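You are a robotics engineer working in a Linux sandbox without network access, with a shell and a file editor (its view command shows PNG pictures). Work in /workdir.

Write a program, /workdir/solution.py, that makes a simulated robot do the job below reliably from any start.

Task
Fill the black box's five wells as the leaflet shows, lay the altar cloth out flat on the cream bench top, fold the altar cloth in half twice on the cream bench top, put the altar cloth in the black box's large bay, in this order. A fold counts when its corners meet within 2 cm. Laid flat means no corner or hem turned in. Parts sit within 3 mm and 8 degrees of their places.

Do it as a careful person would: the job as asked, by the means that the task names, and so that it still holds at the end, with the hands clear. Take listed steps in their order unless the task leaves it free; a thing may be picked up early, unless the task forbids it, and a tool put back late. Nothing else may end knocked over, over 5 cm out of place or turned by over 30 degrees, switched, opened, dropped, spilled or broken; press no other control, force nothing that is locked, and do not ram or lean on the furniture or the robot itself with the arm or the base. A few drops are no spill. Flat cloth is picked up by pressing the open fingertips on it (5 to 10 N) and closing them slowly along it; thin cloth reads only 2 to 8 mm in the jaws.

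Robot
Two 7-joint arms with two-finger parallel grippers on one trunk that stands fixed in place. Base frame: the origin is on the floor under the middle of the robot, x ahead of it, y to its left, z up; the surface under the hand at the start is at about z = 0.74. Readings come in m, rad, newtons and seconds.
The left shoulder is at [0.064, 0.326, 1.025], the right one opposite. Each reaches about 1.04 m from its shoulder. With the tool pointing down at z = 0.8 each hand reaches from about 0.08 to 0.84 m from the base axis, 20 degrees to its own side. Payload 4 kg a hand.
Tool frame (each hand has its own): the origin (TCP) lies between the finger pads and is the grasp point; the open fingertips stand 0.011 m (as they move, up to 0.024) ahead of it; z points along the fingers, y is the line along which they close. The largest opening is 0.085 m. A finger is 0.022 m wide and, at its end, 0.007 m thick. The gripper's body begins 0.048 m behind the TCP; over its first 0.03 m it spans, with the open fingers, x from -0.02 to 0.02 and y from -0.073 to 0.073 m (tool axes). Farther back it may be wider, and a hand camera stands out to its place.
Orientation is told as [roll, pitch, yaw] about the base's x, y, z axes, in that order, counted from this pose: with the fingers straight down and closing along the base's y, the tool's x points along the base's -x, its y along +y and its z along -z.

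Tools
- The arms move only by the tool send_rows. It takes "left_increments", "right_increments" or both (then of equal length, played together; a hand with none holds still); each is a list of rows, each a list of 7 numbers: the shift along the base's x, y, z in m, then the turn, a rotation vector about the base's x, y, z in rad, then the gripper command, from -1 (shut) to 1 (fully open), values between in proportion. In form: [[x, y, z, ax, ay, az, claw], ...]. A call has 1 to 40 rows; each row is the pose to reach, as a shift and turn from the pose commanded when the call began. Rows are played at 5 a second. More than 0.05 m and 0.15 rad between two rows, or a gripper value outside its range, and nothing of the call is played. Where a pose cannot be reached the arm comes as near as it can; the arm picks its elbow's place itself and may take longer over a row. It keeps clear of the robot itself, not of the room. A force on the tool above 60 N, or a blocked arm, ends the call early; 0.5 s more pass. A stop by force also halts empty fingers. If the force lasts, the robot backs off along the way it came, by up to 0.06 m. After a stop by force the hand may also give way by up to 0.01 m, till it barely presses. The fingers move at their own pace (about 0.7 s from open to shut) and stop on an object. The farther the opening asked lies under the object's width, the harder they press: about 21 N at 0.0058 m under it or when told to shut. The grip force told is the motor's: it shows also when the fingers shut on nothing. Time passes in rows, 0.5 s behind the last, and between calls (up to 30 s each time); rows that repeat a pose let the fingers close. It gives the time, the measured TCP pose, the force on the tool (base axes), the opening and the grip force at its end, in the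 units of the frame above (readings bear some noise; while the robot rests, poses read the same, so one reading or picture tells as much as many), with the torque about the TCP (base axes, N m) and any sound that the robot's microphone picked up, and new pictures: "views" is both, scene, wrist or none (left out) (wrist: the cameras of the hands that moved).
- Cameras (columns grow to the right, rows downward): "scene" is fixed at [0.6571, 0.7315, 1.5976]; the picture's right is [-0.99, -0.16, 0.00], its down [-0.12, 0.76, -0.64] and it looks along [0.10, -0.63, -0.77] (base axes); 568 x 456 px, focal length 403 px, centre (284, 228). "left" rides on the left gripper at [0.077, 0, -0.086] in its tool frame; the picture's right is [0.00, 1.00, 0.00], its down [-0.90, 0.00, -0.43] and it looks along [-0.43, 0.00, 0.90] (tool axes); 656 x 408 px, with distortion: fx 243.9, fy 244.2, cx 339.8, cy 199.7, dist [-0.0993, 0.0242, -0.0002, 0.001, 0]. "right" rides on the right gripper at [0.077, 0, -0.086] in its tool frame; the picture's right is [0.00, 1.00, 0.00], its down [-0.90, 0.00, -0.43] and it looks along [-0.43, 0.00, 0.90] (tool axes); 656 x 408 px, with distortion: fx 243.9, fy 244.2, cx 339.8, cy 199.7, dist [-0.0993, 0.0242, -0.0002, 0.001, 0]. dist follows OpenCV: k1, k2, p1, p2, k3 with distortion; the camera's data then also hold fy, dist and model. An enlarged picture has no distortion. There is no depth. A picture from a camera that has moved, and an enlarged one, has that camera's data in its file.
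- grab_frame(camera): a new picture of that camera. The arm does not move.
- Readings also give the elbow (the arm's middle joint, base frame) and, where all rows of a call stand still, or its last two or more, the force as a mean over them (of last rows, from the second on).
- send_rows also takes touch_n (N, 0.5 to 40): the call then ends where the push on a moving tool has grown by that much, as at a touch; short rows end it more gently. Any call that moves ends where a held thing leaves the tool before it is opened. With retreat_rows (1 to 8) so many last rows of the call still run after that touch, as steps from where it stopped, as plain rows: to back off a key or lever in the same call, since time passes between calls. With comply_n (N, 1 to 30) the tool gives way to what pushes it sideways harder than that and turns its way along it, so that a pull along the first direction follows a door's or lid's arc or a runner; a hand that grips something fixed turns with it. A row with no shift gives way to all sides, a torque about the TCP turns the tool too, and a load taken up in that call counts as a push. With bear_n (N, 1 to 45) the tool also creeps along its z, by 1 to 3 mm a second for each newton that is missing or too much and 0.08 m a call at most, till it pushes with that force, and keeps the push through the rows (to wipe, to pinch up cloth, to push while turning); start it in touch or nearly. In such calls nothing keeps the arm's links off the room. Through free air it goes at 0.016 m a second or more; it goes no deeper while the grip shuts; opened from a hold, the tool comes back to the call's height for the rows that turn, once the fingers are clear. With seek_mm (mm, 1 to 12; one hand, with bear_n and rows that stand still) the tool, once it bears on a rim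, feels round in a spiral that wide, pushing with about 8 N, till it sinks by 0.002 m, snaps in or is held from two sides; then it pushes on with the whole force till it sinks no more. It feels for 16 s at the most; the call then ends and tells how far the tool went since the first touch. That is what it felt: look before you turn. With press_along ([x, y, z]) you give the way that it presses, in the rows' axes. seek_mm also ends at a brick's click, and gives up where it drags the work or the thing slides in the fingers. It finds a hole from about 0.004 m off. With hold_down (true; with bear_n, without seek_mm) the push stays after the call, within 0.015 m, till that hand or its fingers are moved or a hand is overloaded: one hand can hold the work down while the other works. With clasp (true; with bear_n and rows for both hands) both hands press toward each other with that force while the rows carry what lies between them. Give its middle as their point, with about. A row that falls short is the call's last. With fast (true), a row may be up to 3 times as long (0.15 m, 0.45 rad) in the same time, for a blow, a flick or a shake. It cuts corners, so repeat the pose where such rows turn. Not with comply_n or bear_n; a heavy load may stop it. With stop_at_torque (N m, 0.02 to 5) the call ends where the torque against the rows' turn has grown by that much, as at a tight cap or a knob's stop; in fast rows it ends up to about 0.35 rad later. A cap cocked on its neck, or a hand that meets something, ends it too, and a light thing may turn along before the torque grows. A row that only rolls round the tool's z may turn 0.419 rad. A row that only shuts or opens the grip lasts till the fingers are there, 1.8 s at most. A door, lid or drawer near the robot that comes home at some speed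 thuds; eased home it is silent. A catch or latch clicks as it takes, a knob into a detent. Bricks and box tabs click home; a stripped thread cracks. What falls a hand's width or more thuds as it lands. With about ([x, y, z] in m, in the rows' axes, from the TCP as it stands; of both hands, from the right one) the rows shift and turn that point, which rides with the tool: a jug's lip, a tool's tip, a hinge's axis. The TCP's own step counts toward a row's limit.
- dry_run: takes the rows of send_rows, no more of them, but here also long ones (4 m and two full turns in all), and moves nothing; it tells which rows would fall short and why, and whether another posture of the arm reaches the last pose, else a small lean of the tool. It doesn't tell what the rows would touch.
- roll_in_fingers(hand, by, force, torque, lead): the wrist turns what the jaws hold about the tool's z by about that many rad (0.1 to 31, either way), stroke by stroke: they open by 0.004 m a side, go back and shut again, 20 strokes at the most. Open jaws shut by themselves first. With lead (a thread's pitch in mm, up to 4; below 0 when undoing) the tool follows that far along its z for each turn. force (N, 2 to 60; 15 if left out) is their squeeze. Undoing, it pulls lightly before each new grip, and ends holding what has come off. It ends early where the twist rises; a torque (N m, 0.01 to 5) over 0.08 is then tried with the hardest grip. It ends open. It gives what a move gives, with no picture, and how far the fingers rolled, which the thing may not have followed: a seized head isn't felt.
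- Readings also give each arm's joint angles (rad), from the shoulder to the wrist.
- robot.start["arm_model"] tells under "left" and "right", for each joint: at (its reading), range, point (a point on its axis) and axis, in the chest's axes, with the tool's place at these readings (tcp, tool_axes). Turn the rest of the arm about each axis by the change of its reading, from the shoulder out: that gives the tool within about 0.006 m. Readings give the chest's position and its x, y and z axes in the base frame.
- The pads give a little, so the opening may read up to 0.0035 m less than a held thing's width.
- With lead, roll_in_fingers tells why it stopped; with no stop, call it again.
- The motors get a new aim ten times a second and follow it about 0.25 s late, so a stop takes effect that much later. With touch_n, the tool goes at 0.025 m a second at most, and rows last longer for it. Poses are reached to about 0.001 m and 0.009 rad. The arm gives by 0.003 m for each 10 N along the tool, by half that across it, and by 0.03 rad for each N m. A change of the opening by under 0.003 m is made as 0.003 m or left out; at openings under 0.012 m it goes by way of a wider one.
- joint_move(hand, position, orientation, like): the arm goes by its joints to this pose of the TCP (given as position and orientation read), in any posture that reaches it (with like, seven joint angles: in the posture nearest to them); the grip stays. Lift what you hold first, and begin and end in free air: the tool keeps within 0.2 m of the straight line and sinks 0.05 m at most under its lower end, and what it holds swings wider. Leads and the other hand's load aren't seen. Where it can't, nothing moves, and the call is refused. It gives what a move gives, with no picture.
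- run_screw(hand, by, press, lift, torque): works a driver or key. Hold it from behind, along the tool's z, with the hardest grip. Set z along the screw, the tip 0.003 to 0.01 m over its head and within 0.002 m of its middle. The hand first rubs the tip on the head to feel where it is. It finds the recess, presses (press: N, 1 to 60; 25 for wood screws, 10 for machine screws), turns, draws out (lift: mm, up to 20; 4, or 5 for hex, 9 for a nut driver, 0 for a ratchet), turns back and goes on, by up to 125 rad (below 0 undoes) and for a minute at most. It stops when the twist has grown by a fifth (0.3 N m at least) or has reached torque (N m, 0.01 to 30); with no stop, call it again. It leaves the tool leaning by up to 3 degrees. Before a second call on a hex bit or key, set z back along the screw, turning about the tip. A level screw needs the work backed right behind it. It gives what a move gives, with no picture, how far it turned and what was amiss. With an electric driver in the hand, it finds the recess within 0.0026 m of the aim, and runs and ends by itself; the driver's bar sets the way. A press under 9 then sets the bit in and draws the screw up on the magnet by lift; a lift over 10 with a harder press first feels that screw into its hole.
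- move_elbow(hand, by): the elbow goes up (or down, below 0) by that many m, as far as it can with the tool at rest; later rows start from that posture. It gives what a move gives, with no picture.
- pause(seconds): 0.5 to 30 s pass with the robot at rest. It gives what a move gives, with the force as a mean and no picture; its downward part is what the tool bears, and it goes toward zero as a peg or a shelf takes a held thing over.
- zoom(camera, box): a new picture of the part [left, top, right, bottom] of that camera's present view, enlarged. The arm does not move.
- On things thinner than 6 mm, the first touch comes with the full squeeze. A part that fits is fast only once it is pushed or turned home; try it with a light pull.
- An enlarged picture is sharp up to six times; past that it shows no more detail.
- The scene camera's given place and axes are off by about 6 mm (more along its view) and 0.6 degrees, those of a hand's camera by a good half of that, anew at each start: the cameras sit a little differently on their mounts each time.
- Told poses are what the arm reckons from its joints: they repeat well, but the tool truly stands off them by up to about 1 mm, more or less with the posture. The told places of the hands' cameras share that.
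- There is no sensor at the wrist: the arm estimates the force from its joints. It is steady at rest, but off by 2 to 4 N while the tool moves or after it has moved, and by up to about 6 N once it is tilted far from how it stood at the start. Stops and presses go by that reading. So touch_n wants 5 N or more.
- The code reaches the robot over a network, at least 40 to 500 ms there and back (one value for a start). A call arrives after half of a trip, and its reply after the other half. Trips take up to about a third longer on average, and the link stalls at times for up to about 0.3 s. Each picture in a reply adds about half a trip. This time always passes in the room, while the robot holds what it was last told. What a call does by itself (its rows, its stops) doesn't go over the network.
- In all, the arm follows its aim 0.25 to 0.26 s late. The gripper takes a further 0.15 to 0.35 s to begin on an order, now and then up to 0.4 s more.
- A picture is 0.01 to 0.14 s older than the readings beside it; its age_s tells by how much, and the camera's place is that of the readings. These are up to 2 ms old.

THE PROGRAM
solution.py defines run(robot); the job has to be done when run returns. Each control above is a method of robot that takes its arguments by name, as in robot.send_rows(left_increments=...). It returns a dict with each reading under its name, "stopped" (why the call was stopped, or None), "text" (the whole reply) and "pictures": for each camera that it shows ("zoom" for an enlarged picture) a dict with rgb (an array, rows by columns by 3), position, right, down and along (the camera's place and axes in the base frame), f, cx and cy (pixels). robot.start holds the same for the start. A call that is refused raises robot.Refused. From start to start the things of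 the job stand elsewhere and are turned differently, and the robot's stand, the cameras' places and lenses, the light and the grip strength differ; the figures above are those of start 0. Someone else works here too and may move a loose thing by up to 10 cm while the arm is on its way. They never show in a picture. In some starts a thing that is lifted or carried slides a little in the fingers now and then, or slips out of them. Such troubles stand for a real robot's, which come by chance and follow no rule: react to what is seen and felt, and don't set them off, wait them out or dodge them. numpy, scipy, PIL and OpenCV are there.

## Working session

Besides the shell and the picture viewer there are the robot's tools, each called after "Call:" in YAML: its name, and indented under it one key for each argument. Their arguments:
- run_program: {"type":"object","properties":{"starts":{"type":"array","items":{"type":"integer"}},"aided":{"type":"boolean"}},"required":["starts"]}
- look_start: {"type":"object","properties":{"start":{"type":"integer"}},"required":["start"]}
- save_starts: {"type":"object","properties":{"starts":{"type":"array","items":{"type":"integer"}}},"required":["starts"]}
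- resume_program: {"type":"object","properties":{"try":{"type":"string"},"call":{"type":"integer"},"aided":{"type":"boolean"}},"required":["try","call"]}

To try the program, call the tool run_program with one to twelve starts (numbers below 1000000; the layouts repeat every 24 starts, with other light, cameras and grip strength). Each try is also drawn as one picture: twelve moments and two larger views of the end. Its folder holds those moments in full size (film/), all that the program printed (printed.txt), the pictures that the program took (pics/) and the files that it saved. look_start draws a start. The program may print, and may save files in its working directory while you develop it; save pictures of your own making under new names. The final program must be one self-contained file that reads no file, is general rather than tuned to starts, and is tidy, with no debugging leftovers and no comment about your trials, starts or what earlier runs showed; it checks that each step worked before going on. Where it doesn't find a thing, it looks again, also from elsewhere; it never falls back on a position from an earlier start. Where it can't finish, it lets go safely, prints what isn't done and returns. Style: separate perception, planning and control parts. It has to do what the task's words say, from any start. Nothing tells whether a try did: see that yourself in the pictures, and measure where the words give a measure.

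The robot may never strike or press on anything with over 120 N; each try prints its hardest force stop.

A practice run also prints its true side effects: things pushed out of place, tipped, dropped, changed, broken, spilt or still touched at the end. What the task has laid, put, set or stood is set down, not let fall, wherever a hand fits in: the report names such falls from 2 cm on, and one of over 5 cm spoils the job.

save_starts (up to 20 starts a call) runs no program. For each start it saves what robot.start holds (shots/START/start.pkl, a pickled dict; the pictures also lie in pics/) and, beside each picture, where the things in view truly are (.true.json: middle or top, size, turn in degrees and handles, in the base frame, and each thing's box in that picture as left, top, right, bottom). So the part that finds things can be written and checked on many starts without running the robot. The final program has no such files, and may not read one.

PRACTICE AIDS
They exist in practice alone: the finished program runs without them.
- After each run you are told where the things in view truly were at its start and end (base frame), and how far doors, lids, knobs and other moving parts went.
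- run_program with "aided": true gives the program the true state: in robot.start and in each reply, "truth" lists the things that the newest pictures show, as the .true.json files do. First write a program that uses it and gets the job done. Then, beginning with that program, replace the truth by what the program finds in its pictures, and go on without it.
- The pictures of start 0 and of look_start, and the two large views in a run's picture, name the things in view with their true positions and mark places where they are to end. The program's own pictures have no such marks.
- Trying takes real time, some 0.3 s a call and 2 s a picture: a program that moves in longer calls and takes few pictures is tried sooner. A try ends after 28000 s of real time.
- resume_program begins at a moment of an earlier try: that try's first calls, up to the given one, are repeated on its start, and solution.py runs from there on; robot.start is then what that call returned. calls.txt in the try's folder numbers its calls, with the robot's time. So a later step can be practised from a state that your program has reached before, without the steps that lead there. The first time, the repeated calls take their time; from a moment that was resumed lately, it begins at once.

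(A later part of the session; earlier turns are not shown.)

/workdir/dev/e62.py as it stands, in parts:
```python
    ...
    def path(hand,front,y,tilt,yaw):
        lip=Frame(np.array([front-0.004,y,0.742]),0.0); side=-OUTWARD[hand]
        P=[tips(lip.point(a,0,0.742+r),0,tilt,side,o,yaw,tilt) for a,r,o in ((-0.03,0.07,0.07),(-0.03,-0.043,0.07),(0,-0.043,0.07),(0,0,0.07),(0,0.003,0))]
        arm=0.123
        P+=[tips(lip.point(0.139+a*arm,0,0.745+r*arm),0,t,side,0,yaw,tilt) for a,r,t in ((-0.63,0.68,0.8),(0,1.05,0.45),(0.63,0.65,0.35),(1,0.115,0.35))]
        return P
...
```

View /workdir/tmp/a.png

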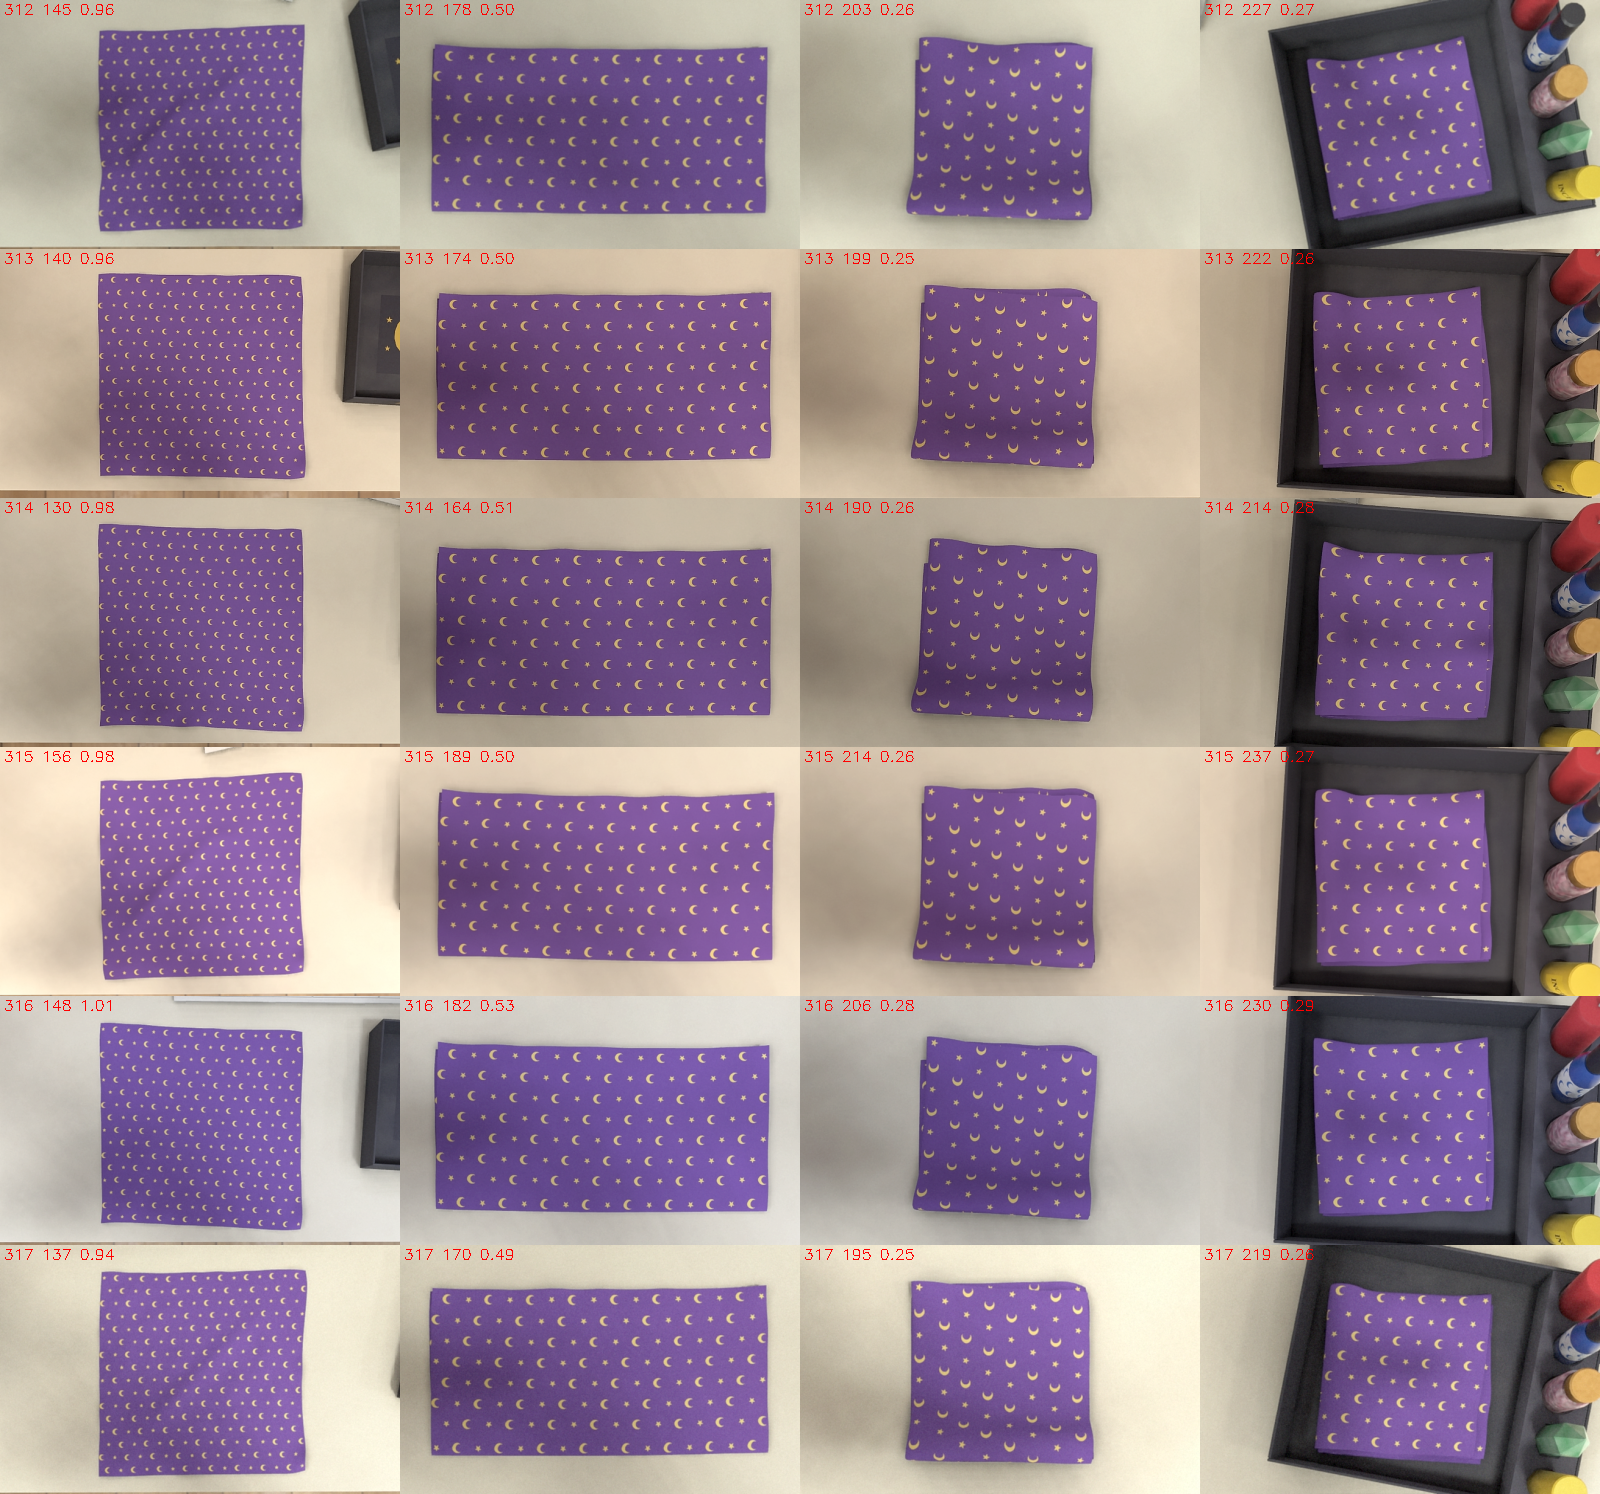

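View /workdir/tmp/b.png

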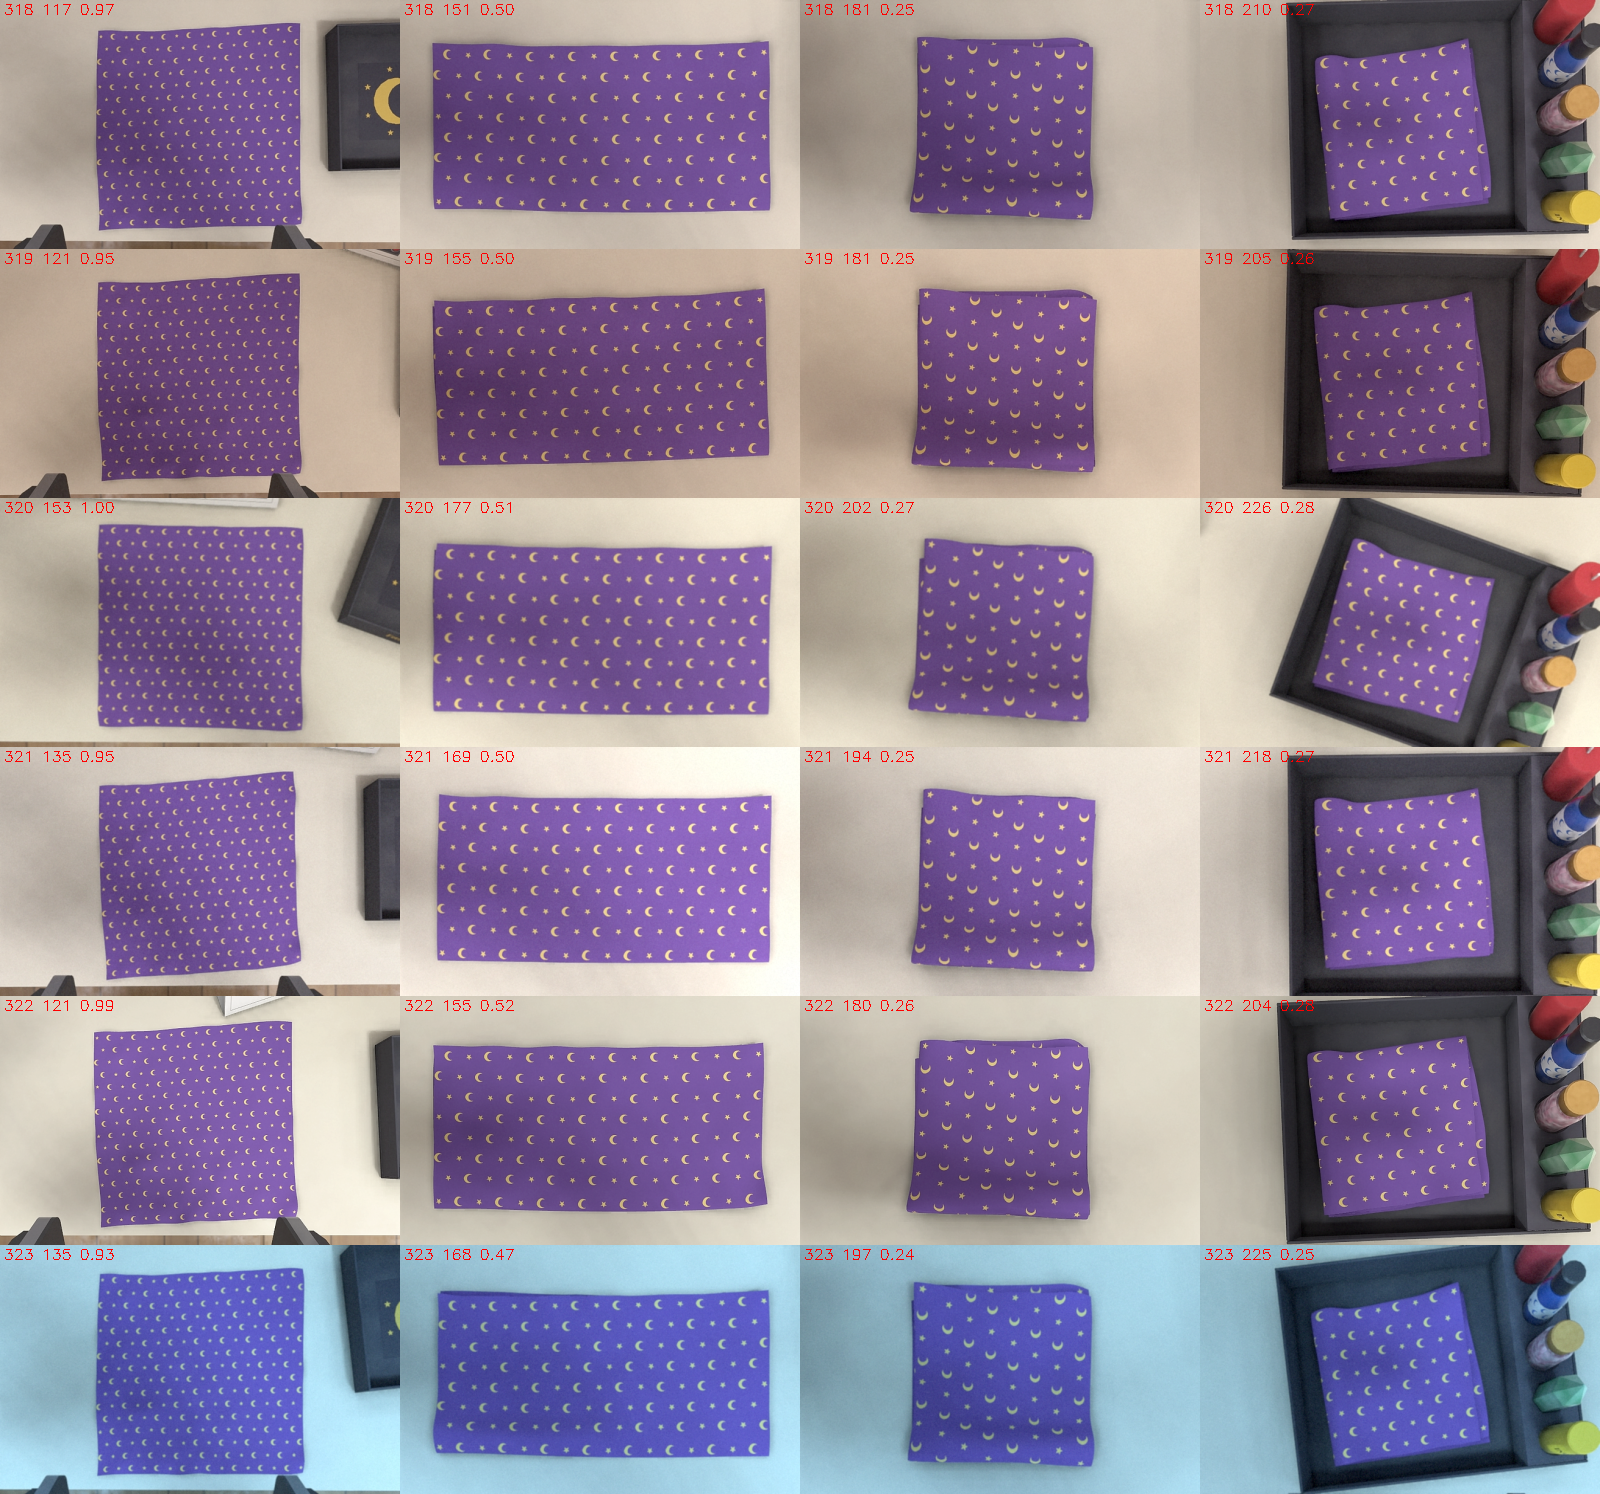

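```bash
cd /workdir && ls runs | grep -E '^12[45]_' | head -30; ls runs/125_start312; echo; for d in runs/124_start* runs/125_start*; do echo "== $d"; cat $d/printed.txt; done | head -300
```

```text
124_start300
124_start301
124_start302
124_start303
124_start304
124_start305
124_start306
124_start307
124_start308
124_start309
124_start310
124_start311
125_start312
125_start313
125_start314
125_start315
125_start316
125_start317
125_start318
125_start319
125_start320
125_start321
125_start322
125_start323
calls.txt
film
film.png
pics
printed.txt
solution.py

== runs/124_start300
The job is done.
== runs/124_start301
The job is done.
== runs/124_start302
The job is done.
== runs/124_start303
The job is done.
== runs/124_start304
The job is done.
== runs/124_start305
The job is done.
== runs/124_start306
The job is done.
== runs/124_start307
The job is done.
== runs/124_start308
The job is done.
== runs/124_start309
The job is done.
== runs/124_start310
The job is done.
== runs/124_start311
The job is done.
== runs/125_start312
The job is done.
== runs/125_start313
The job is done.
== runs/125_start314
The job is done.
== runs/125_start315
The job is done.
== runs/125_start316
The job is done.
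== runs/125_start317
The job is done.
== runs/125_start318
The job is done.
== runs/125_start319
The job is done.
== runs/125_start320
The job is done.
== runs/125_start321
The job is done.
== runs/125_start322
The job is done.
== runs/125_start323
The job is done.
```

```bash
cd /workdir && head -70 runs/124_start304/calls.txt; echo; for d in runs/124_start* runs/125_start*; do echo "$d $(wc -l < $d/calls.txt) $(grep -ciE 'left the|slip|thud|stopped|drop' $d/calls.txt)"; done; cat runs/124_start*/calls.txt runs/125_start*/calls.txt | sed -E 's/[0-9.-]+//g' | sort | uniq -c | sort -rn | head -30
```

```text
1 7.4 s joint_move
2 13.1 s joint_move
3 15.3 s send_rows
4 15.4 s grab_frame
5 18.6 s send_rows
6 18.7 s grab_frame
7 24.0 s send_rows
8 24.1 s grab_frame
9 29.1 s send_rows
10 29.1 s zoom
11 30.8 s send_rows
12 32.8 s send_rows
13 34.0 s send_rows
14 36.3 s send_rows
15 36.4 s grab_frame
16 38.2 s send_rows
17 39.7 s send_rows
18 40.5 s send_rows
19 43.4 s send_rows
20 45.5 s send_rows
21 45.6 s grab_frame
22 51.0 s send_rows
23 51.1 s zoom
24 51.4 s grab_frame
25 57.5 s send_rows
26 57.5 s grab_frame
27 64.2 s send_rows
28 64.3 s zoom
29 66.1 s send_rows
30 69.0 s send_rows
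31 70.4 s send_rows
32 75.9 s send_rows
33 76.0 s grab_frame
34 77.5 s send_rows
35 78.3 s send_rows
36 79.1 s send_rows
37 82.1 s send_rows
38 84.5 s send_rows
39 84.6 s grab_frame
40 86.6 s send_rows
41 86.7 s zoom
42 87.9 s send_rows
43 90.0 s send_rows
44 91.6 s send_rows
45 93.0 s send_rows
46 93.1 s grab_frame
47 94.4 s send_rows
48 95.2 s send_rows
49 96.0 s send_rows
50 98.9 s send_rows
51 101.2 s send_rows
52 101.3 s grab_frame
53 104.1 s send_rows
54 104.2 s zoom
55 105.6 s send_rows
56 108.1 s send_rows
57 109.3 s send_rows
58 111.5 s send_rows
59 111.6 s grab_frame
60 112.7 s send_rows
61 113.5 s send_rows
62 114.3 s send_rows
63 117.2 s send_rows
64 119.6 s send_rows
65 119.7 s grab_frame
66 121.7 s send_rows
67 121.8 s zoom
68 123.1 s send_rows
69 125.3 s send_rows
70 126.5 s send_rows

runs/124_start300 176 0
runs/124_start301 172 0
runs/124_start302 172 0
runs/124_start303 228 0
runs/124_start304 183 0
runs/124_start305 201 0
runs/124_start306 171 0
runs/124_start307 190 0
runs/124_start308 198 0
runs/124_start309 186 0
runs/124_start310 189 0
runs/124_start311 183 0
runs/125_start312 193 0
runs/125_start313 188 0
runs/125_start314 180 0
runs/125_start315 204 0
runs/125_start316 194 0
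runs/125_start317 183 0
runs/125_start318 178 0
runs/125_start319 172 0
runs/125_start320 193 0
runs/125_start321 185 0
runs/125_start322 172 0
runs/125_start323 190 0
   2904   s send_rows
    802   s grab_frame
    380   s zoom
    207   s dry_run
    188   s joint_move
```

```bash
cd /workdir && ls src dev && grep -n "^def \|^class \|    def " solution.py | head -220
```

```text
dev:
L.py
an.py
b.sh
cap.py
capd.py
e1.py
e10.py
e11.py
e12.py
e13.py
e14.py
e15.py
e16.py
e17.py
e18.py
e19.py
e2.py
e20.py
e21.py
e22.py
e23.py
e24.py
e25.py
e26.py
e3.py
e30.py
e31.py
e32.py
e4.py
e40.py
e41.py
e42.py
e43.py
e44.py
e45.py
e46.py
e47.py
e48.py
e49.py
e5.py
e50.py
e51.py
e52.py
e53.py
e54.py
e55.py
e56.py
e57.py
e58.py
e59.py
e6.py
e60.py
e61.py
e62.py
e63.py
e64.py
e65.py
e66.py
e67.py
e68.py
e69.py
e7.py
e8.py
e9.py
f1.py
f2.py
f3.py
f4.py
f5.py
f6.py
f7.py
full.py
grid.py
judge.py
k.py
k.sh
last.sh
m1.py
m10.py
m11.py
m12.py
m13.py
m14.py
m15.py
m16.py
m17.py
m18.py
m19.py
m2.py
m20.py
m21.py
m22.py
m23.py
m24.py
m25.py
m26.py
m27.py
m28.py
m29.py
m3.py
m30.py
m31.py
m32.py
m33.py
m34.py
m35.py
m36.py
m37.py
m38.py
m39.py
m4.py
m40.py
m41.py
m42.py
m43.py
m44.py
m5.py
m6.py
m7.py
m8.py
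m9.py
mont.py
o.sh
p.sh
s.sh
sheet.py
stages.py
strip.sh
t.py
unused.py
x0.py
x1.py
x2.py
z.py

src:
a_head.py
b_reach.py
c_control.py
d_view.py
e2_cloth.py
e_kit.py
f2_plan_cloth.py
f_plan_kit.py
g_eyes.py
h_wells.py
i_cloth.py
j_run.py
z_dev.py
18:class Failed(Exception):
26:def turn(vector):
30:def heading(angle):
34:def bearing(vector):
38:def wrap(angle, period=2 * PI):
42:def unit(vector):
46:def at_height(point, z):
50:def span(a, b):
56:class Frame:
61:    def point(self, ahead, left, z):
64:    def local(self, points):
68:    def grid(self, aheads, lefts, z):
76:def tool(facing, lean=0.0, side=0.0):
82:def swing_and_facing(axes):
111:def bench_colour(rgb):
114:    def lit(pixels):
130:def shades(rgb, white):
139:def coloured(shade, *names):
144:def disc(radius):
148:def tidied(mask, specks, holes):
154:def blobs(mask, least=1):
165:class View:
168:    def __init__(self, picture, mount=np.zeros(6), white=None):
179:    def project(self, points):
190:    def rays(self, pixels):
197:    def on_level(self, pixels, z):
202:    def inside(self, pixels, margin=2):
205:    def sample(self, image, pixels):
210:    def silhouette(self, points):
215:    def pixel_size(self, point):
219:    def shade(self):
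222:    def mask(self, *names):
230:def find_bench(views):
274:def stars_of(box):
279:def box_clearance(box, points):
286:def star_pixels(view):
308:def outline_fit(view, box):
317:def find_box(view, before=None):
325:    def gaps(frame):
328:    def merit(frame):
350:def fit_mount(sightings, box):
353:    def misfits(x):
364:def well_of(box, part, z=WELL_FLOOR):
368:def ground_at(box, point):
378:class Look:
387:    def outline(self):
392:    def middle(self):
397:class Part:
410:    def prism(self):
434:class Pose:
442:    def upright(self):
445:    def along(self, height):
448:    def held_at(self, at, axes):
452:    def carried_to(self, at, axes):
457:def look_blobs(view, look, near):
466:def nearest_blob(view, look, point):
473:def fit_outline(sights, look, pose_of, guess, prior=lambda x: []):
478:    def misfits(x):
491:def fit_standing(view, look, piece, box):
502:def fit_lying(sights, part, box):
511:        def pose_of(x):
519:def mark_strength(view, part, pose):
533:def find_fallen(views, part, near, box):
544:def on_bench(view, piece):
552:def find_part(view, part, near, box, fallen=True):
564:def shows_in_well(view, box, part):
573:def rides_along(before, after):
579:def is_bare(view, spot, radius=0.05):
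595:class Corner:
603:class Outline:
610:    def area(self):
614:    def share(self):
618:    def middle(self):
622:    def chords(self, length):
627:    def angles(self, length):
631:    def corners(self):
643:    def tips(self, indices):
649:    def farthest(self):
654:    def triangles(self):
659:    def triangle(self):
665:    def four_corners(self):
667:        def merit(corners):
677:    def quad(self):
696:    def departures(self, quad):
700:    def lighting(self, points):
706:    def fallen_back(self, quad):
716:    def ledge(self, corner, other, length):
727:def sides_of(quad):
731:def corner_of(quad, k):
735:def beyond_sides(quad, points):
741:def beyond(quad, points):
745:def moved(quad, middle, swing):
749:def sheared(quad, angle):
754:def in_order_of(model, quad):
759:def find_cloth(view, z=BENCH_Z + 0.002):
785:def lies_flat(outline):
793:def lies_askew(outline):
800:def lies_neatly(outline, quad, model, open_corners, play):
809:def fit_rim(model, points, middle, least_share):
812:    def placed(move):
821:def fit_patch(outline, model, bench):
826:def fit_far_end(outline, model, bench):
846:def nearer_hand(point):
850:def rest_pose(hand):
854:def wrist_offset(hand, at, axes):
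858:def forearm_bearing(hand, at, axes):
862:def free_facing(hand, at, axes, facing):
868:def forearm_way(wrist):
876:def spare_reach(hand, at, axes, most_twist=2.6):
887:def easy_posture(hand, at):
892:def viewpoint(hand, target, distance, facings, leans=(PLUMB_LEAN, 0.6, 0.75, 0.9, 1.05, 1.2), ahead=0.0):
916:class Grasp:
924:def obstacle_points(box, poses):
935:def hand_room(at, axes, opening, points):
949:def reaches(hand, at, axes, margin=0.005):
954:def grip_point(foot, facing, lean):
959:def seating_facing(hand, box, part, lean):
969:def plan_standing_grasp(hand, box, part, pose, points):
987:def plan_lying_grasp(hand, part, pose, points, margin=0.005):
1004:def plan_set_down(hand, box, part, held, now, upright, spots, points):
1029:def carry_lift(route, points):
1049:class Sweep:
1069:class Flap:
1082:class Lay:
1107:class Slide:
1115:class Carry:
1126:    def along(cls, routes, lifts, opening, patch):
1131:    def onto(self, patch):
1139:def tipped(way, angle):
1144:def by_tips(point, way, tilt, side, splay=0.0, opening=0.0):
1151:def tips_route(hand, stations, side, splay, margin, stub=0.0, **limits):
1164:def hands_apart(poses, berth=0.015):
1181:class Pinch:
1187:    def pose(self, z=TOUCH_Z):
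1191:def pinches_along(hand, point, ridge, leans, margin):
1198:class Hold:
1203:    def poses(self, line, z, tilt, slack, margin):
1217:    def route(self, goal, sweep, margin):
1234:class Stretch:
1240:    def hold(self, pinches, corners, width):
1254:def footprint(goal, sweep, trail=None):
1260:def handholds(outline, attempt):
1268:class Layout:
1271:    def __init__(self, bench, box, box_hand, usual, berth=ARMS_BERTH, slack=0.0):
1277:    def leans(self, best, others):
1280:    def side_by_side(self, poses):
1285:    def is_free(self, quad, border=0.01, gap=0.04):
1293:    def is_clear(self, point):
1298:    def goals(self, sweep):
1311:    def lay(self, hold, sweep):
1320:    def landing(self, point):
1327:    def corner_pinches(self, hand, corner):
1332:    def stretch(self, stretch, first, second):
1345:    def by_edge(self, outline, attempt):
1357:    def by_diagonal(self, outline):
1363:    def by_corner(self, corners):
1374:    def wipe(self, hand, corner, goal, least_lean=0.0):
1385:    def wipes(self, moves):
1401:    def draw_out(self, outline):
1414:    def squares(self, near=0.0):
1421:    def square_up(self, outline):
1437:    def straighten(self, outline):
1443:    def slide(self, quad, middle, swing, margin):
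1461:    def placing(self, quad, flap, ends, left):
1466:    def slide_out(self, quad, flap, then, margin):
1479:    def foldable(self, left, margin):
1486:    def slide_flat(self, quad, margin):
1488:        def seat(cloth, k, beyond):
1505:    def slide_half(self, quad, margin):
1508:    def slide_quarter(self, quad, margin):
1511:    def nearest_end(self, quad, flap):
1514:    def lip(self, flap, tip, back, splay=0.0):
1521:    def room(self, point, splay):
1525:    def edge_grip(self, hand, lip, side, splay, margin):
1535:    def double(self, hand, flap, tip, back, lay, draw, margin, splay=0.0, pull=0.0):
1549:    def first_fold(self, quad, margin):
1567:    def second_fold(self, quad, margin):
1580:    def stow(self, quad, margin):
1598:def pressing(point, facing, lean):
1603:def turns_freely(hand, before, after):
1614:class Step:
1622:class Arms:
1625:    def __init__(self, robot):
1631:    def place(self, hand):
1634:    def axes(self, hand):
1637:    def opening(self, hand):
1640:    def force(self, hand):
1643:    def poses(self, paths, speed=0.048, spin=0.14):
1674:    def _rows(poses, place, axes):
1678:    def move(self, paths, speed=0.048, spin=0.14, **options):
1693:    def could(self, paths):
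1699:    def go(self, hand, *steps, **options):
1702:    def travel(self, hand, at, axes, height, opening=None):
1712:    def settle(self, hand, at, axes):
1719:    def is_flipped(self, hand):
1723:    def rest(self, hand):
1736:class Eyes:
1739:    def __init__(self, robot, arms):
1749:    def view(self, hand, picture):
1752:    def expected(self, hand):
1758:    def look(self, hand, rebalance=False):
1765:    def close_up(self, hand, points, margin):
1781:class Wells:
1784:    def __init__(self, arms, eyes, bench):
1791:    def lookouts(self):
1807:    def prepare(self):
1816:    def calibrate(self, view, box, stars):
1831:    def note_box(self, view):
1837:    def find_box_again(self):
1844:    def sightings(self, view, part, near, allowed=0.0012):
1851:    def note(self, view):
1858:    def obstacles(self, but=None):
1862:    def leads(self, part):
1871:    def locate(self, part):
1883:    def second_guess(self, part, lead):
1892:    def inspect_standing(self, part, lead):
1902:    def inspect_fallen(self, part, lead):
1916:    def holds(self, part):
1919:    def take(self, part, pose, grasp):
1935:    def let_go(self, opening, back=0.0):
```

```bash
cd /workdir && sed -n 1781,2090p solution.py
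```

```text
class Wells:
    """Finds the box and the parts and seats these, with the hand that is nearer to the box."""

    def __init__(self, arms, eyes, bench):
        self.arms, self.eyes, self.bench = arms, eyes, bench
        self.hand, self.box, self.overview = "right", None, None
        self.poses, self.seated = {}, set()

    # ---- looking

    def lookouts(self):
        """Pictures of the bench top from one place after another, the box's surroundings first."""
        lefts = (-0.3, 0.0, -0.55, 0.3, 0.55)
        if self.box:
            lefts = self.bench.local(self.box.origin)[1] + np.array([0.0, 0.2, -0.25, 0.45])
        for ahead, left in itertools.product((0.17, 0.08), lefts):
            target = self.bench.point(ahead, left, BENCH_Z)
            hand = self.hand if self.box else nearer_hand(target)
            facings = (self.bench.yaw, bearing(target - SHOULDER[hand]))
            pose = viewpoint(hand, target, 0.4, facings, ahead=0.2)
            if pose:
                self.hand = hand
                self.arms.travel(hand, *pose, OVER_PARTS, FULL_OPEN)
                self.overview = self.eyes.look(hand, rebalance=True)
                yield self.overview

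    def prepare(self):
        """Find the box, calibrate the camera on its stars and note where the parts are."""
        for view in self.lookouts():
            found = find_box(view)
            if found and self.calibrate(view, *found):
                self.note(self.eyes.view(self.hand, view.picture))
                return
        raise Failed("the box was not found")

    def calibrate(self, view, box, stars):
        sightings = [(view.picture, stars)]
        for swing in (1.2, -1.2):
            facings = [self.bench.yaw + swing * share for share in (1, 0.8, 0.6, 0.4, 0)]
            pose = viewpoint(self.hand, box.origin, 0.24, facings, ahead=0.1)
            if pose:
                self.arms.travel(self.hand, *pose, OVER_PARTS)
                view = self.eyes.look(self.hand)
                sightings += [(view.picture, found[1]) for found in [find_box(view)] if found]
        mount, misfit = fit_mount(sightings, box)
        if len(sightings) < 3 or misfit > 0.0005:
            return False
        self.eyes.mount[self.hand] = mount
        return self.note_box(self.eyes.view(self.hand, view.picture))

    def note_box(self, view):
        found = find_box(view, self.box)
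        if found:
            self.box = found[0]
        return bool(found)

    def find_box_again(self):
        """A new picture that shows the box."""
        for view in self.lookouts():
            if self.note_box(view):
                return view
        raise Failed("the box was not found")

    def sightings(self, view, part, near, allowed=0.0012):
        """The likely poses of the part on the bench's front half, the best first."""
        allowed += 0.7 * view.pixel_size(at_height(near, BENCH_Z + 0.04))
        return [pose for pose in find_part(view, part, near, self.box)
                if pose.misfit < allowed and -0.01 < self.bench.local(pose.along(0.03))[0] < 0.4
                and not any(span(pose.foot, well_of(self.box, other)) < 0.012 for other in self.seated)]

    def note(self, view):
        """Note where the picture shows the parts that are still to be seated."""
        middle = view.on_level(view.centre, BENCH_Z)
        for part in set(PARTS) - self.seated:
            for pose in self.sightings(view, part, middle)[:1]:
                self.poses[part] = pose

    def obstacles(self, but=None):
        poses = {**self.poses, **{part: Pose(well_of(self.box, part), np.eye(3)) for part in self.seated}}
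        return obstacle_points(self.box, {part: pose for part, pose in poses.items() if part != but})

    def leads(self, part):
        if part in self.poses:
            yield self.poses.pop(part)
        for view in self.lookouts():
            self.note_box(view)
            self.note(view)
            self.poses.pop(part, None)
            yield from self.sightings(view, part, view.on_level(view.centre, BENCH_Z))[:3]

    def locate(self, part):
        """The part's pose, as seen from close by just now."""
        for lead in self.leads(part):
            for _ in range(3):
                pose = self.inspect_standing(part, lead) if lead.upright else self.inspect_fallen(part, lead)
                if pose and pose.upright == lead.upright and span(pose.along(0.03), lead.along(0.03)) < 0.012:
                    return pose
                lead = pose or self.second_guess(part, lead)
                if not lead:
                    break
        raise Failed(f"the {part.name} was not found")

    def second_guess(self, part, lead):
        """Where else the part may be, by a new picture: at the same place the other way up, or elsewhere."""
        view = self.eyes.look(self.hand)
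        self.note_box(view)
        poses = [pose for pose in self.sightings(view, part, lead.foot, allowed=0.004)
                 if pose.upright != lead.upright and span(pose.along(0.03), lead.along(0.03)) < 0.05]
        poses += [pose for pose in self.sightings(view, part, lead.foot) if span(pose.foot, lead.foot) > 0.012]
        return min(poses, key=lambda pose: pose.misfit - 0.001 * (pose.upright != lead.upright), default=None)

    def inspect_standing(self, part, lead):
        grasp = plan_standing_grasp(self.hand, self.box, part, lead, self.obstacles(part))
        if not grasp:
            return None
        hover = at_height(grasp.at, lead.foot[2] + 0.122) - 0.012 * unit(at_height(grasp.axes[:, 0], 0))
        self.arms.travel(self.hand, hover, grasp.axes, max(hover[2], OVER_PARTS - 0.01), 0.06)
        view = self.eyes.close_up(self.hand, lead.along(part.height), 0.035)
        poses = find_part(view, part, lead.foot, self.box, fallen=False)
        return poses[0] if poses and poses[0].misfit < 0.0007 else None

    def inspect_fallen(self, part, lead):
        middle, views = lead.along(part.height / 2), []
        outward = bearing(middle - SHOULDER[self.hand])
        above = viewpoint(self.hand, middle, 0.24, (outward,), ahead=0.1)
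        for shift in (0.09, -0.09, 0.0) if above else ():
            at = above[0] + shift * heading(outward + PI / 2)
            if spare_reach(self.hand, at, above[1]) > 0:
                self.arms.travel(self.hand, at, above[1], OVER_PARTS, FULL_OPEN)
                views.insert(0, self.eyes.close_up(self.hand, middle, 0.06))
        pose = find_fallen(views, part, middle, self.box)
        return pose if pose and abs(pose.axes[2, 2]) < 0.8 else None

    # ---- handling

    def holds(self, part):
        return self.arms.opening(self.hand) > part.width - 0.008

    def take(self, part, pose, grasp):
        """Shut the fingers on the part. Returns its pose in the tool's frame, or None with the hand back up."""
        arms, hand = self.arms, self.hand
        top = max(pose.along(part.height)[2], pose.foot[2] + part.width / 2, BOX_TOP)
        above = at_height(grasp.at, top + 0.027)
        arms.travel(hand, above, grasp.axes, max(above[2], min(arms.place(hand)[2], OVER_PARTS - 0.015)), grasp.opening)
        arms.go(hand, Step(grasp.at, grasp.axes), touch_n=8)
        if np.linalg.norm(arms.place(hand) - grasp.at) < 0.007:
            arms.go(hand, Step(opening=0.0))
            if abs(arms.opening(hand) - (grasp.opening - JAW_PLAY)) < 0.007:
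                held = pose.held_at(arms.place(hand), arms.axes(hand))
                held.foot[1] -= held.along(part.height / 2)[1]
                return held
        self.let_go(grasp.opening)
        return None

    def let_go(self, opening, back=0.0):
        arms, hand = self.arms, self.hand
        clear = arms.place(hand) - back * unit(at_height(arms.axes(hand)[:, 0], 0) + 1e-6) + 0.3 * back * UP
        arms.go(hand, Step(opening=opening), Step(), Step(), Step(clear), Step(at_height(clear, OVER_PARTS)))

    def put_on_bench(self, part, held, upright):
        """Stand the held part on a free spot, or lay it there so that it can be stood up."""
        arms, hand = self.arms, self.hand
        opening = min(FULL_OPEN, arms.opening(hand) + JAW_PLAY + 0.004)
        grid = self.bench.grid(np.arange(0.09, 0.25, 0.03), np.arange(-0.6, 0.6, 0.03), BENCH_Z).reshape(-1, 3)
        spots = [spot for spot in grid if is_bare(self.overview, spot)]
        goal = plan_set_down(hand, self.box, part, held, held.carried_to(arms.place(hand), arms.axes(hand)),
                             upright, spots, self.obstacles(part))
        if not goal:
            raise Failed(f"there is no free spot for the {part.name}")
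        at, axes = goal
        arms.travel(hand, at + SLIDE_ROOM * UP, axes, OVER_PARTS + SLIDE_ROOM)
        if self.holds(part):
            arms.go(hand, Step(at - 0.015 * UP, axes), touch_n=7)
            self.poses[part] = held.carried_to(at_height(arms.place(hand), at[2]), arms.axes(hand))
        self.let_go(opening, back=0.05 if axes[2, 2] > -0.6 else 0.0)

    def stand_up(self, part, pose):
        grasp = plan_lying_grasp(self.hand, part, pose, self.obstacles(part))
        if not grasp:
            raise Failed(f"the {part.name} lies out of reach")
        held = self.take(part, pose, grasp)
        if held:
            self.put_on_bench(part, held, upright=grasp.raises)

    def carry(self, part, held, axes, spot, rise=0.0, then=()):
        """Bring the held part's foot over the spot, high enough to go on over the spots `then`."""
        arms, hand = self.arms, self.hand
        route = [arms.place(hand) + arms.axes(hand) @ held.foot, spot, *then]
        at = at_height(spot, carry_lift(route, self.obstacles(part)) + rise) - axes @ held.foot
        arms.travel(hand, at, axes, at[2])
        return self.holds(part)

    def lower(self, held, axes, spot, rim):
        """Lower the held part until it touches, and tell how far above the spot its foot then is."""
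        arms, hand = self.arms, self.hand
        home = spot - axes @ held.foot
        over = home + UP * (rim - spot[2] + SLIDE_ROOM)
        if arms.go(hand, Step(at_height(home, arms.place(hand)[2]), axes), Step(over)):
            arms.settle(hand, over, axes)
            arms.go(hand, Step(home - 0.006 * UP, axes), touch_n=7)
        return arms.place(hand)[2] - home[2]

    def is_wedged(self):
        """Whether the box comes along when the held part is raised a little. If so, both are set back."""
        low, before = self.arms.place(self.hand), self.eyes.look(self.hand)
        self.arms.go(self.hand, Step(low + 0.04 * UP, rows=4), Step())
        if not rides_along(before, self.eyes.look(self.hand)):
            return False
        self.arms.go(self.hand, Step(low - 0.008 * UP), touch_n=9)
        return True

    def seat(self, part, held):
        """Carry the held part to its well and lower it in. True if it has gone to the bottom."""
        arms, hand = self.arms, self.hand
        lean = np.arccos(-arms.axes(hand)[2, 2])

        def seating_axes():
            return tool(seating_facing(hand, self.box, part, lean) or self.box.yaw + PI / 2, lean)

        for attempt in range(3):
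            near_end = -np.sign(seating_axes()[:, 0] @ heading(self.box.yaw + PI / 2))
            for inward, rise in ((0.0, 0.0), (0.06, 0.08), (0.13, 0.15)):
                before = self.box.point(WELL_ROW, part.well + 0.04 * near_end, 0)
                if not self.carry(part, held, seating_axes(), self.box.point(WELL_ROW - inward, 0.09 * near_end, 0),
                                  rise, [before]):
                    return False
                if self.note_box(self.eyes.look(hand)):
                    break
            axes = seating_axes()
            if attempt:
                floor, before = self.box.point(0.04, 0, EMBLEM_Z), self.box.point(0.08, part.well, 0)
                self.carry(part, held, axes, floor)
                held.foot = held.foot - axes.T @ UP * self.lower(held, axes, floor, EMBLEM_Z)
                self.carry(part, held, axes, before, 0.02)
            short = self.lower(held, axes, well_of(self.box, part), BOX_TOP)
            if attempt and 0.006 < short < 0.024 and self.holds(part):
                level = arms.place(hand)[2]
                arms.go(hand, Step(rows=2), bear_n=9, seek_mm=4, press_along=[0, 0, -1])
                short += arms.place(hand)[2] - level
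            if not self.holds(part):
                return False
            if -0.005 < short < 0.006 or self.is_wedged():
                self.let_go(part.width + JAW_PLAY)
                return True
        self.put_on_bench(part, held, upright=True)
        return False

    def is_seated(self, part):
        view = self.eyes.look(self.hand)
        self.note_box(view)
        return shows_in_well(view, self.box, part)

    def place(self, part):
        for attempt in range(8):
            if attempt or self.arms.is_flipped(self.hand):
                self.arms.rest(self.hand)
            pose = self.locate(part)
            if not pose.upright:
                self.stand_up(part, pose)
                continue
            grasp = plan_standing_grasp(self.hand, self.box, part, pose, self.obstacles(part))
            held = grasp and self.take(part, pose, grasp)
            if held and self.seat(part, held) and self.is_seated(part):
                self.seated.add(part)
                return
        raise Failed(f"the {part.name} would not go into its well")

    def check(self, first):
        """Note which parts stand in their wells, by this picture and, while one does not show, by others from elsewhere."""
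        self.seated = set()
        for view in itertools.chain([first], self.lookouts()):
            self.seated |= {part for part in PARTS if shows_in_well(view, self.box, part)}
            if len(self.seated) == len(PARTS):
                break

    def fill(self):
        self.prepare()
        for _ in range(3):
            for part in PARTS:
                if part not in self.seated:
                    self.place(part)
            self.check(self.find_box_again())
            if len(self.seated) == len(PARTS):
                return
        raise Failed("the parts do not stay in their wells")


# ======================================================================================
# Control: the cloth
# ======================================================================================

PINCH_OPEN, HELD_OPENING = 0.042, 0.0008
DOWNWARD = [0, 0, -1]
PATIENCE = 750  # seconds after which laying the cloth flat is given up
CLOTH_STEPS = ("lay the cloth flat", "fold it once", "fold it again", "put it in the bay")


def steps_of(route):
    return {hand: [Step(*poses[hand]) for poses in route] for hand in route[0]}


class Cloth:
    """Lays the cloth flat, folds it twice and puts it in the bay."""

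    def __init__(self, arms, eyes, wells):
        self.arms, self.eyes, self.wells = arms, eyes, wells
        self.bench, self.place, self.outline = wells.bench, None, None
        self.berth, self.slack, self.lifted, self.done = ARMS_BERTH, 0.0, False, 0

    def plan(self, step, *args):
```

```bash
cd /workdir && for d in runs/124_start* runs/125_start*; do echo "$d $(awk '{c=substr($4,1,1); if($4=="send_rows")c="."; printf "%s",c}' $d/calls.txt)"; done
```

```text
runs/124_start300 jj.g.g.g.z....g.....g.z....g.....g.z....g.....g.z....g.....g.z....g.....g.gj.g.gz.d....gz.d....gz.d....gz.d....gz....gd..jj.gz.d....gz.g....gd..j.gz.g.d.....jj.gz....g..j.gzg..
runs/124_start301 jj.g.g.g.z....g.....g.z....g.....g.z....g.....g.z....g.....g.z....g.....g.gj.g.gz.d....gz.d....gz.d....gz.d....gz....gd..jj.gz.d....gz.g....gd..j.gz.g.d....gz....g..j.gzg..
runs/124_start302 jj.g.g.g.z....g.....g.z....g.....g.z....g.....g.z....g.....g.z....g.....g.gj.g.gz.d....gz.d....gz.d....gz.d....gz....gd..jj.gz.d....gz.g....gd..j.gz.g.d....gz....g..j.gzg..
runs/124_start303 jj.g.g.g.z....g.....g.z....g.....g.z....g.....g.z....g....g.g.g.........g.z....g....g.g.g...........g.gj.g.gz.d....gz.d....gz.d....gz.d....gz.d....gz.d....gz.d....gz....gd..jj.gz.d....gz.g....gd..j.gz.g.d.....jj.gz....g..j.gzg..
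runs/124_start304 jj.g.g.g.z....g.....g.zg.g.z....g.....g.z....g.....g.z....g.....g.z....g.....g.gj.g.gz.d....gz.d....gz.d....gz.d....gz.d....gz....gd..jj.gz.d....gz....gd..j.gz.g.d....gz....g..j.gzg..
runs/124_start305 jj.g.g.g.z....g.....g.z....g....g.g.g...........g.z....g.....g.z....g....g.g.g..........g.z....g.....g.gj.g.gz.d....gz.d....gz.d....gz.d....gz....gd..jj.gz.d....gz.g....gd..j.gz.g.d....gz....g..j.gzg..
runs/124_start306 jj.g.g.g.z....g.....g.z....g....g.z....g.....g.z....g.....g.z....g.....g.gj.g.gz.d....gz.d....gz.d....gz.d....gz....gd..jj.gz.d....gz.g....gd..j.gz.g.d....gz....g..j.gzg..
runs/124_start307 jj.g.g.g.z....g.....g.z....g.....g.z....g.....g.z....g....g.g.g............g.g.z....g.....g.gj.g.gz.d....gz.d....gz.d....gz.d....gz....gd..jj.gz.d....gz.g....gd..j.gz.g.d....gz....g..j.gzg..
runs/124_start308 jj.g.g.g.z....g.....g.z....g....g.g.g..........g.z....g.....g.z....g.....g.z....g.....g.gj.g.gz.d....gz.d....gz.d....gz.d....gz.d....gz....gd..jj.gz.d....gz.g....gd..j.gz.g.d.....jj.gz....g..j.gzg..
runs/124_start309 jj.g.g.g.z....g.....g.z....g.....g.z....g.....g.z....g....g.g.g...........g.z....g....g.gj.g.gz.d....gz.d....gz.d....gz.d....gz....gd..jj.gz.d....gz.g....gd..j.gz.g.d....gz....g..j.gzg..
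runs/124_start310 jj.g.g.g.z....g.....g.z....g.....g.z....g.....g.z....g....g.z....g....g.gj.g.gz.gz.d....gz.d....gz.d....gz.d....gz.d....gz.d....gz....gd..jj.gz.d....gz.g....gd..j.gz.g.d....gz....g..j.gzg..
runs/124_start311 jj.g.g.g.z....g.....g.z....g....g.g.g...........g.z....g.....g.z....g.....g.z....g.....g.gj.g.gz.d....gz.d....gz.d....gz....gd..jj.gz.d.....jj.gz.g....gd..j.gz.g.d....gz....g..j.gzg..
runs/125_start312 jj.g.g.g.z....g.....g.z....g....g.g.g...........g.z....g...g.z....g.....g.z....g.....g.gj.g.gz.d....gz.d....gz.d....gz.d....gz.d....gz....gd..jj.gz.d....gz.g....gd..j.gz.g.d....gz....g..j.gzg..
runs/125_start313 jj.g.g.g.z....g.....g.z....g.....g.z....g.....g.z....g.....g.z....g.....g.gj.g.gz.d....gz.d....gz.d....gz.d....gz.d....gz.d....gz....gd..jj.gz.d....gz.g....gd..j.gz.g.d....gz....g..j.gzg..
runs/125_start314 jj.g.g.g.z....g.....g.z....g.....g.z....g.....g.z....g.....g.z....g.....g.gj.g.gz.d....gz.d....gz.d....gz.d....gz.d....gz....gd..jj.gz.d....gz.g....gd..j.gz.g.d....gz....g..j.gzg..
runs/125_start315 jj.g.g.g.z....g.....g.z....g....g.g.g...........g.z....g.....g.z.....j.g.z....g.....g.z....g....g.gj.g.gz.d....gz.d....gz.d....gz.d....gz.d....gz....gd..jj.gz.d....gz.g....gd..j.gz.g.d....gz....g..j.gzg..
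runs/125_start316 jj.g.g.g.z....g.....g.z....g.....g.z....g....g.z....g.....g.z....g....g.g.g...........g.gj.g.gz.d....gz.d....gz.d....gz.d....gz.d....gz....gd..jj.gz.d....gz.g....gd..j.gz.g.d....gz....g..j.gzg..
runs/125_start317 jj.g.g.g.zg.z....g.....g.z....g.....g.z....g.....g.z....g.....g.z....g.....g.gj.g.gz.d....gz.d....gz.d....gz.d....gz.d....gz....gd..jj.gz.d....gz.g....gd..j.gz.g.d....gz....g..j.gzg..
runs/125_start318 jj.g.g.g.z....g.....g.z....g.....g.z....g.....g.z....g...g.z....g.....g.gj.g.gz.d....gz.d....gz.d....gz.d....gz....gd..jj.gz.d.....jj.gz.g....gd..j.gz.g.d.....jj.gz....g..j.gzg..
runs/125_start319 jj.g.g.g.z....g.....g.z....g.....g.z....g.....g.z....g.....g.z....g.....g.gj.g.gz.d....gz.d....gz.d....gz.d....gz....gd..jj.gz.d....gz.g....gd..j.gz.g.d....gz....g..j.gzg..
runs/125_start320 jj.g.g.g.z....g....g.z....g.....g.z....g.....g.z....g.....g.z....g.....g.gj.g.gz.d....gz.d.....jj.gz.d....gz.d....gz.d....gz.d....gz....gd..jj.gz.d....gz.g....gd..j.gz.g.d....gz....g..j.gzg.g..
runs/125_start321 jj.g.g.g.z....g.....g.z....g.....g.z....g.....g.z....g....g.g.g.........g.z....g.....g.gj.g.gz.d....gz.d....gz.d....gz.d....gz....gd..jj.gz.d....gz.g....gd..j.gz.g.d....gz....g..j.gzg..
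runs/125_start322 jj.g.g.g.z....g.....g.z....g.....g.z....g.....g.z....g.....g.z....g.....g.gj.g.gz.d....gz.d....gz.d....gz.d....gz....gd..jj.gz.d....gz.g....gd..j.gz.g.d....gz....g..j.gzg..
runs/125_start323 jj.g.g.g.z.....j.g.z....g.....g.z....g.....g.z....g.....g.z....g.....g.z....g.....g.gj.g.gz.d....gz.d....gz.d....gz.d....gz....gd..jj.gz.d.....jj.gz.g....gd..j.gz.g.d.....jj.gz....g..j.gzg..
```

```bash
cd /workdir && cat > dev/retry.py <<'E'
import sys,glob,cv2,numpy as np,os
rows=[]
for arg in sys.argv[2:]:
    run,lo,hi=arg.split(':')
    fs=[f for f in sorted(glob.glob(f'runs/{run}/pics/*.png')) if int(lo)<=int(os.path.basename(f)[:3])<=int(hi)]
    print(run,[os.path.basename(f) for f in fs])
    ims=[]
    for f in fs[:5]:
        im=cv2.imread(f); s=min(380/im.shape[1],240/im.shape[0]); im=cv2.resize(im,None,fx=s,fy=s,interpolation=cv2.INTER_AREA)
        c=np.zeros((240,380,3),np.uint8); c[:im.shape[0],:im.shape[1]]=im[:240,:380]
        cv2.putText(c,run[-3:]+' '+os.path.basename(f)[:-4],(3,14),0,0.5,(0,0,255),1); ims.append(c)
    ims+=[np.zeros((240,380,3),np.uint8)]*(5-len(ims)); rows.append(np.hstack(ims))
cv2.imwrite(f'tmp/{sys.argv[1]}.png',np.vstack(rows))
E
ls runs/125_start315/pics | head -50 | tr '\n' ' '; echo; sed -n 58,84p runs/125_start315/calls.txt | tr '\n' ';'; echo; ls runs/125_start323/pics | head -20 | tr '\n' ' '; echo; sed -n 8,30p runs/125_start323/calls.txt | tr '\n' ';'
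```

```text
000_left.json 000_left.png 000_right.json 000_right.png 000_scene.json 000_scene.png 006_right.json 006_right.png 008_right.json 008_right.png 011_right.json 011_right.png 013_zoom.json 013_zoom.png 020_right.json 020_right.png 027_right.json 027_right.png 030_zoom.json 030_zoom.png 036_right.json 036_right.png 042_right.json 042_right.png 044_right.json 044_right.png 047_right.json 047_right.png 061_right.json 061_right.png 063_zoom.json 063_zoom.png 070_right.json 070_right.png 077_right.json 077_right.png 079_zoom.json 079_zoom.png 089_right.json 089_right.png 092_zoom.json 092_zoom.png 098_right.json 098_right.png 105_right.json 105_right.png 107_zoom.json 107_zoom.png 113_right.json 113_right.png 
58 95.0 s send_rows;59 95.7 s send_rows;60 98.6 s send_rows;61 100.7 s send_rows;62 100.8 s grab_frame;63 102.9 s send_rows;64 102.9 s zoom;65 104.5 s send_rows;66 106.9 s send_rows;67 108.1 s send_rows;68 109.5 s send_rows;69 110.3 s send_rows;70 112.6 s joint_move;71 114.0 s send_rows;72 114.0 s grab_frame;73 116.5 s send_rows;74 116.5 s zoom;75 118.2 s send_rows;76 120.7 s send_rows;77 121.9 s send_rows;78 124.8 s send_rows;79 124.8 s grab_frame;80 126.6 s send_rows;81 127.4 s send_rows;82 128.2 s send_rows;83 131.2 s send_rows;84 133.7 s send_rows;
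000_left.json 000_left.png 000_right.json 000_right.png 000_scene.json 000_scene.png 006_right.json 006_right.png 009_right.json 009_right.png 012_right.json 012_right.png 015_zoom.json 015_zoom.png 025_right.json 025_right.png 028_zoom.json 028_zoom.png 034_right.json 034_right.png 
8 28.6 s grab_frame;9 34.9 s send_rows;10 35.2 s zoom;11 37.0 s send_rows;12 39.2 s send_rows;13 40.8 s send_rows;14 43.8 s send_rows;15 45.1 s send_rows;16 48.0 s joint_move;17 49.9 s send_rows;18 50.2 s grab_frame;19 54.0 s send_rows;20 54.4 s zoom;21 56.4 s send_rows;22 58.7 s send_rows;23 60.6 s send_rows;24 63.0 s send_rows;25 63.4 s grab_frame;26 65.5 s send_rows;27 66.6 s send_rows;28 67.7 s send_rows;29 70.9 s send_rows;30 73.6 s send_rows;
```

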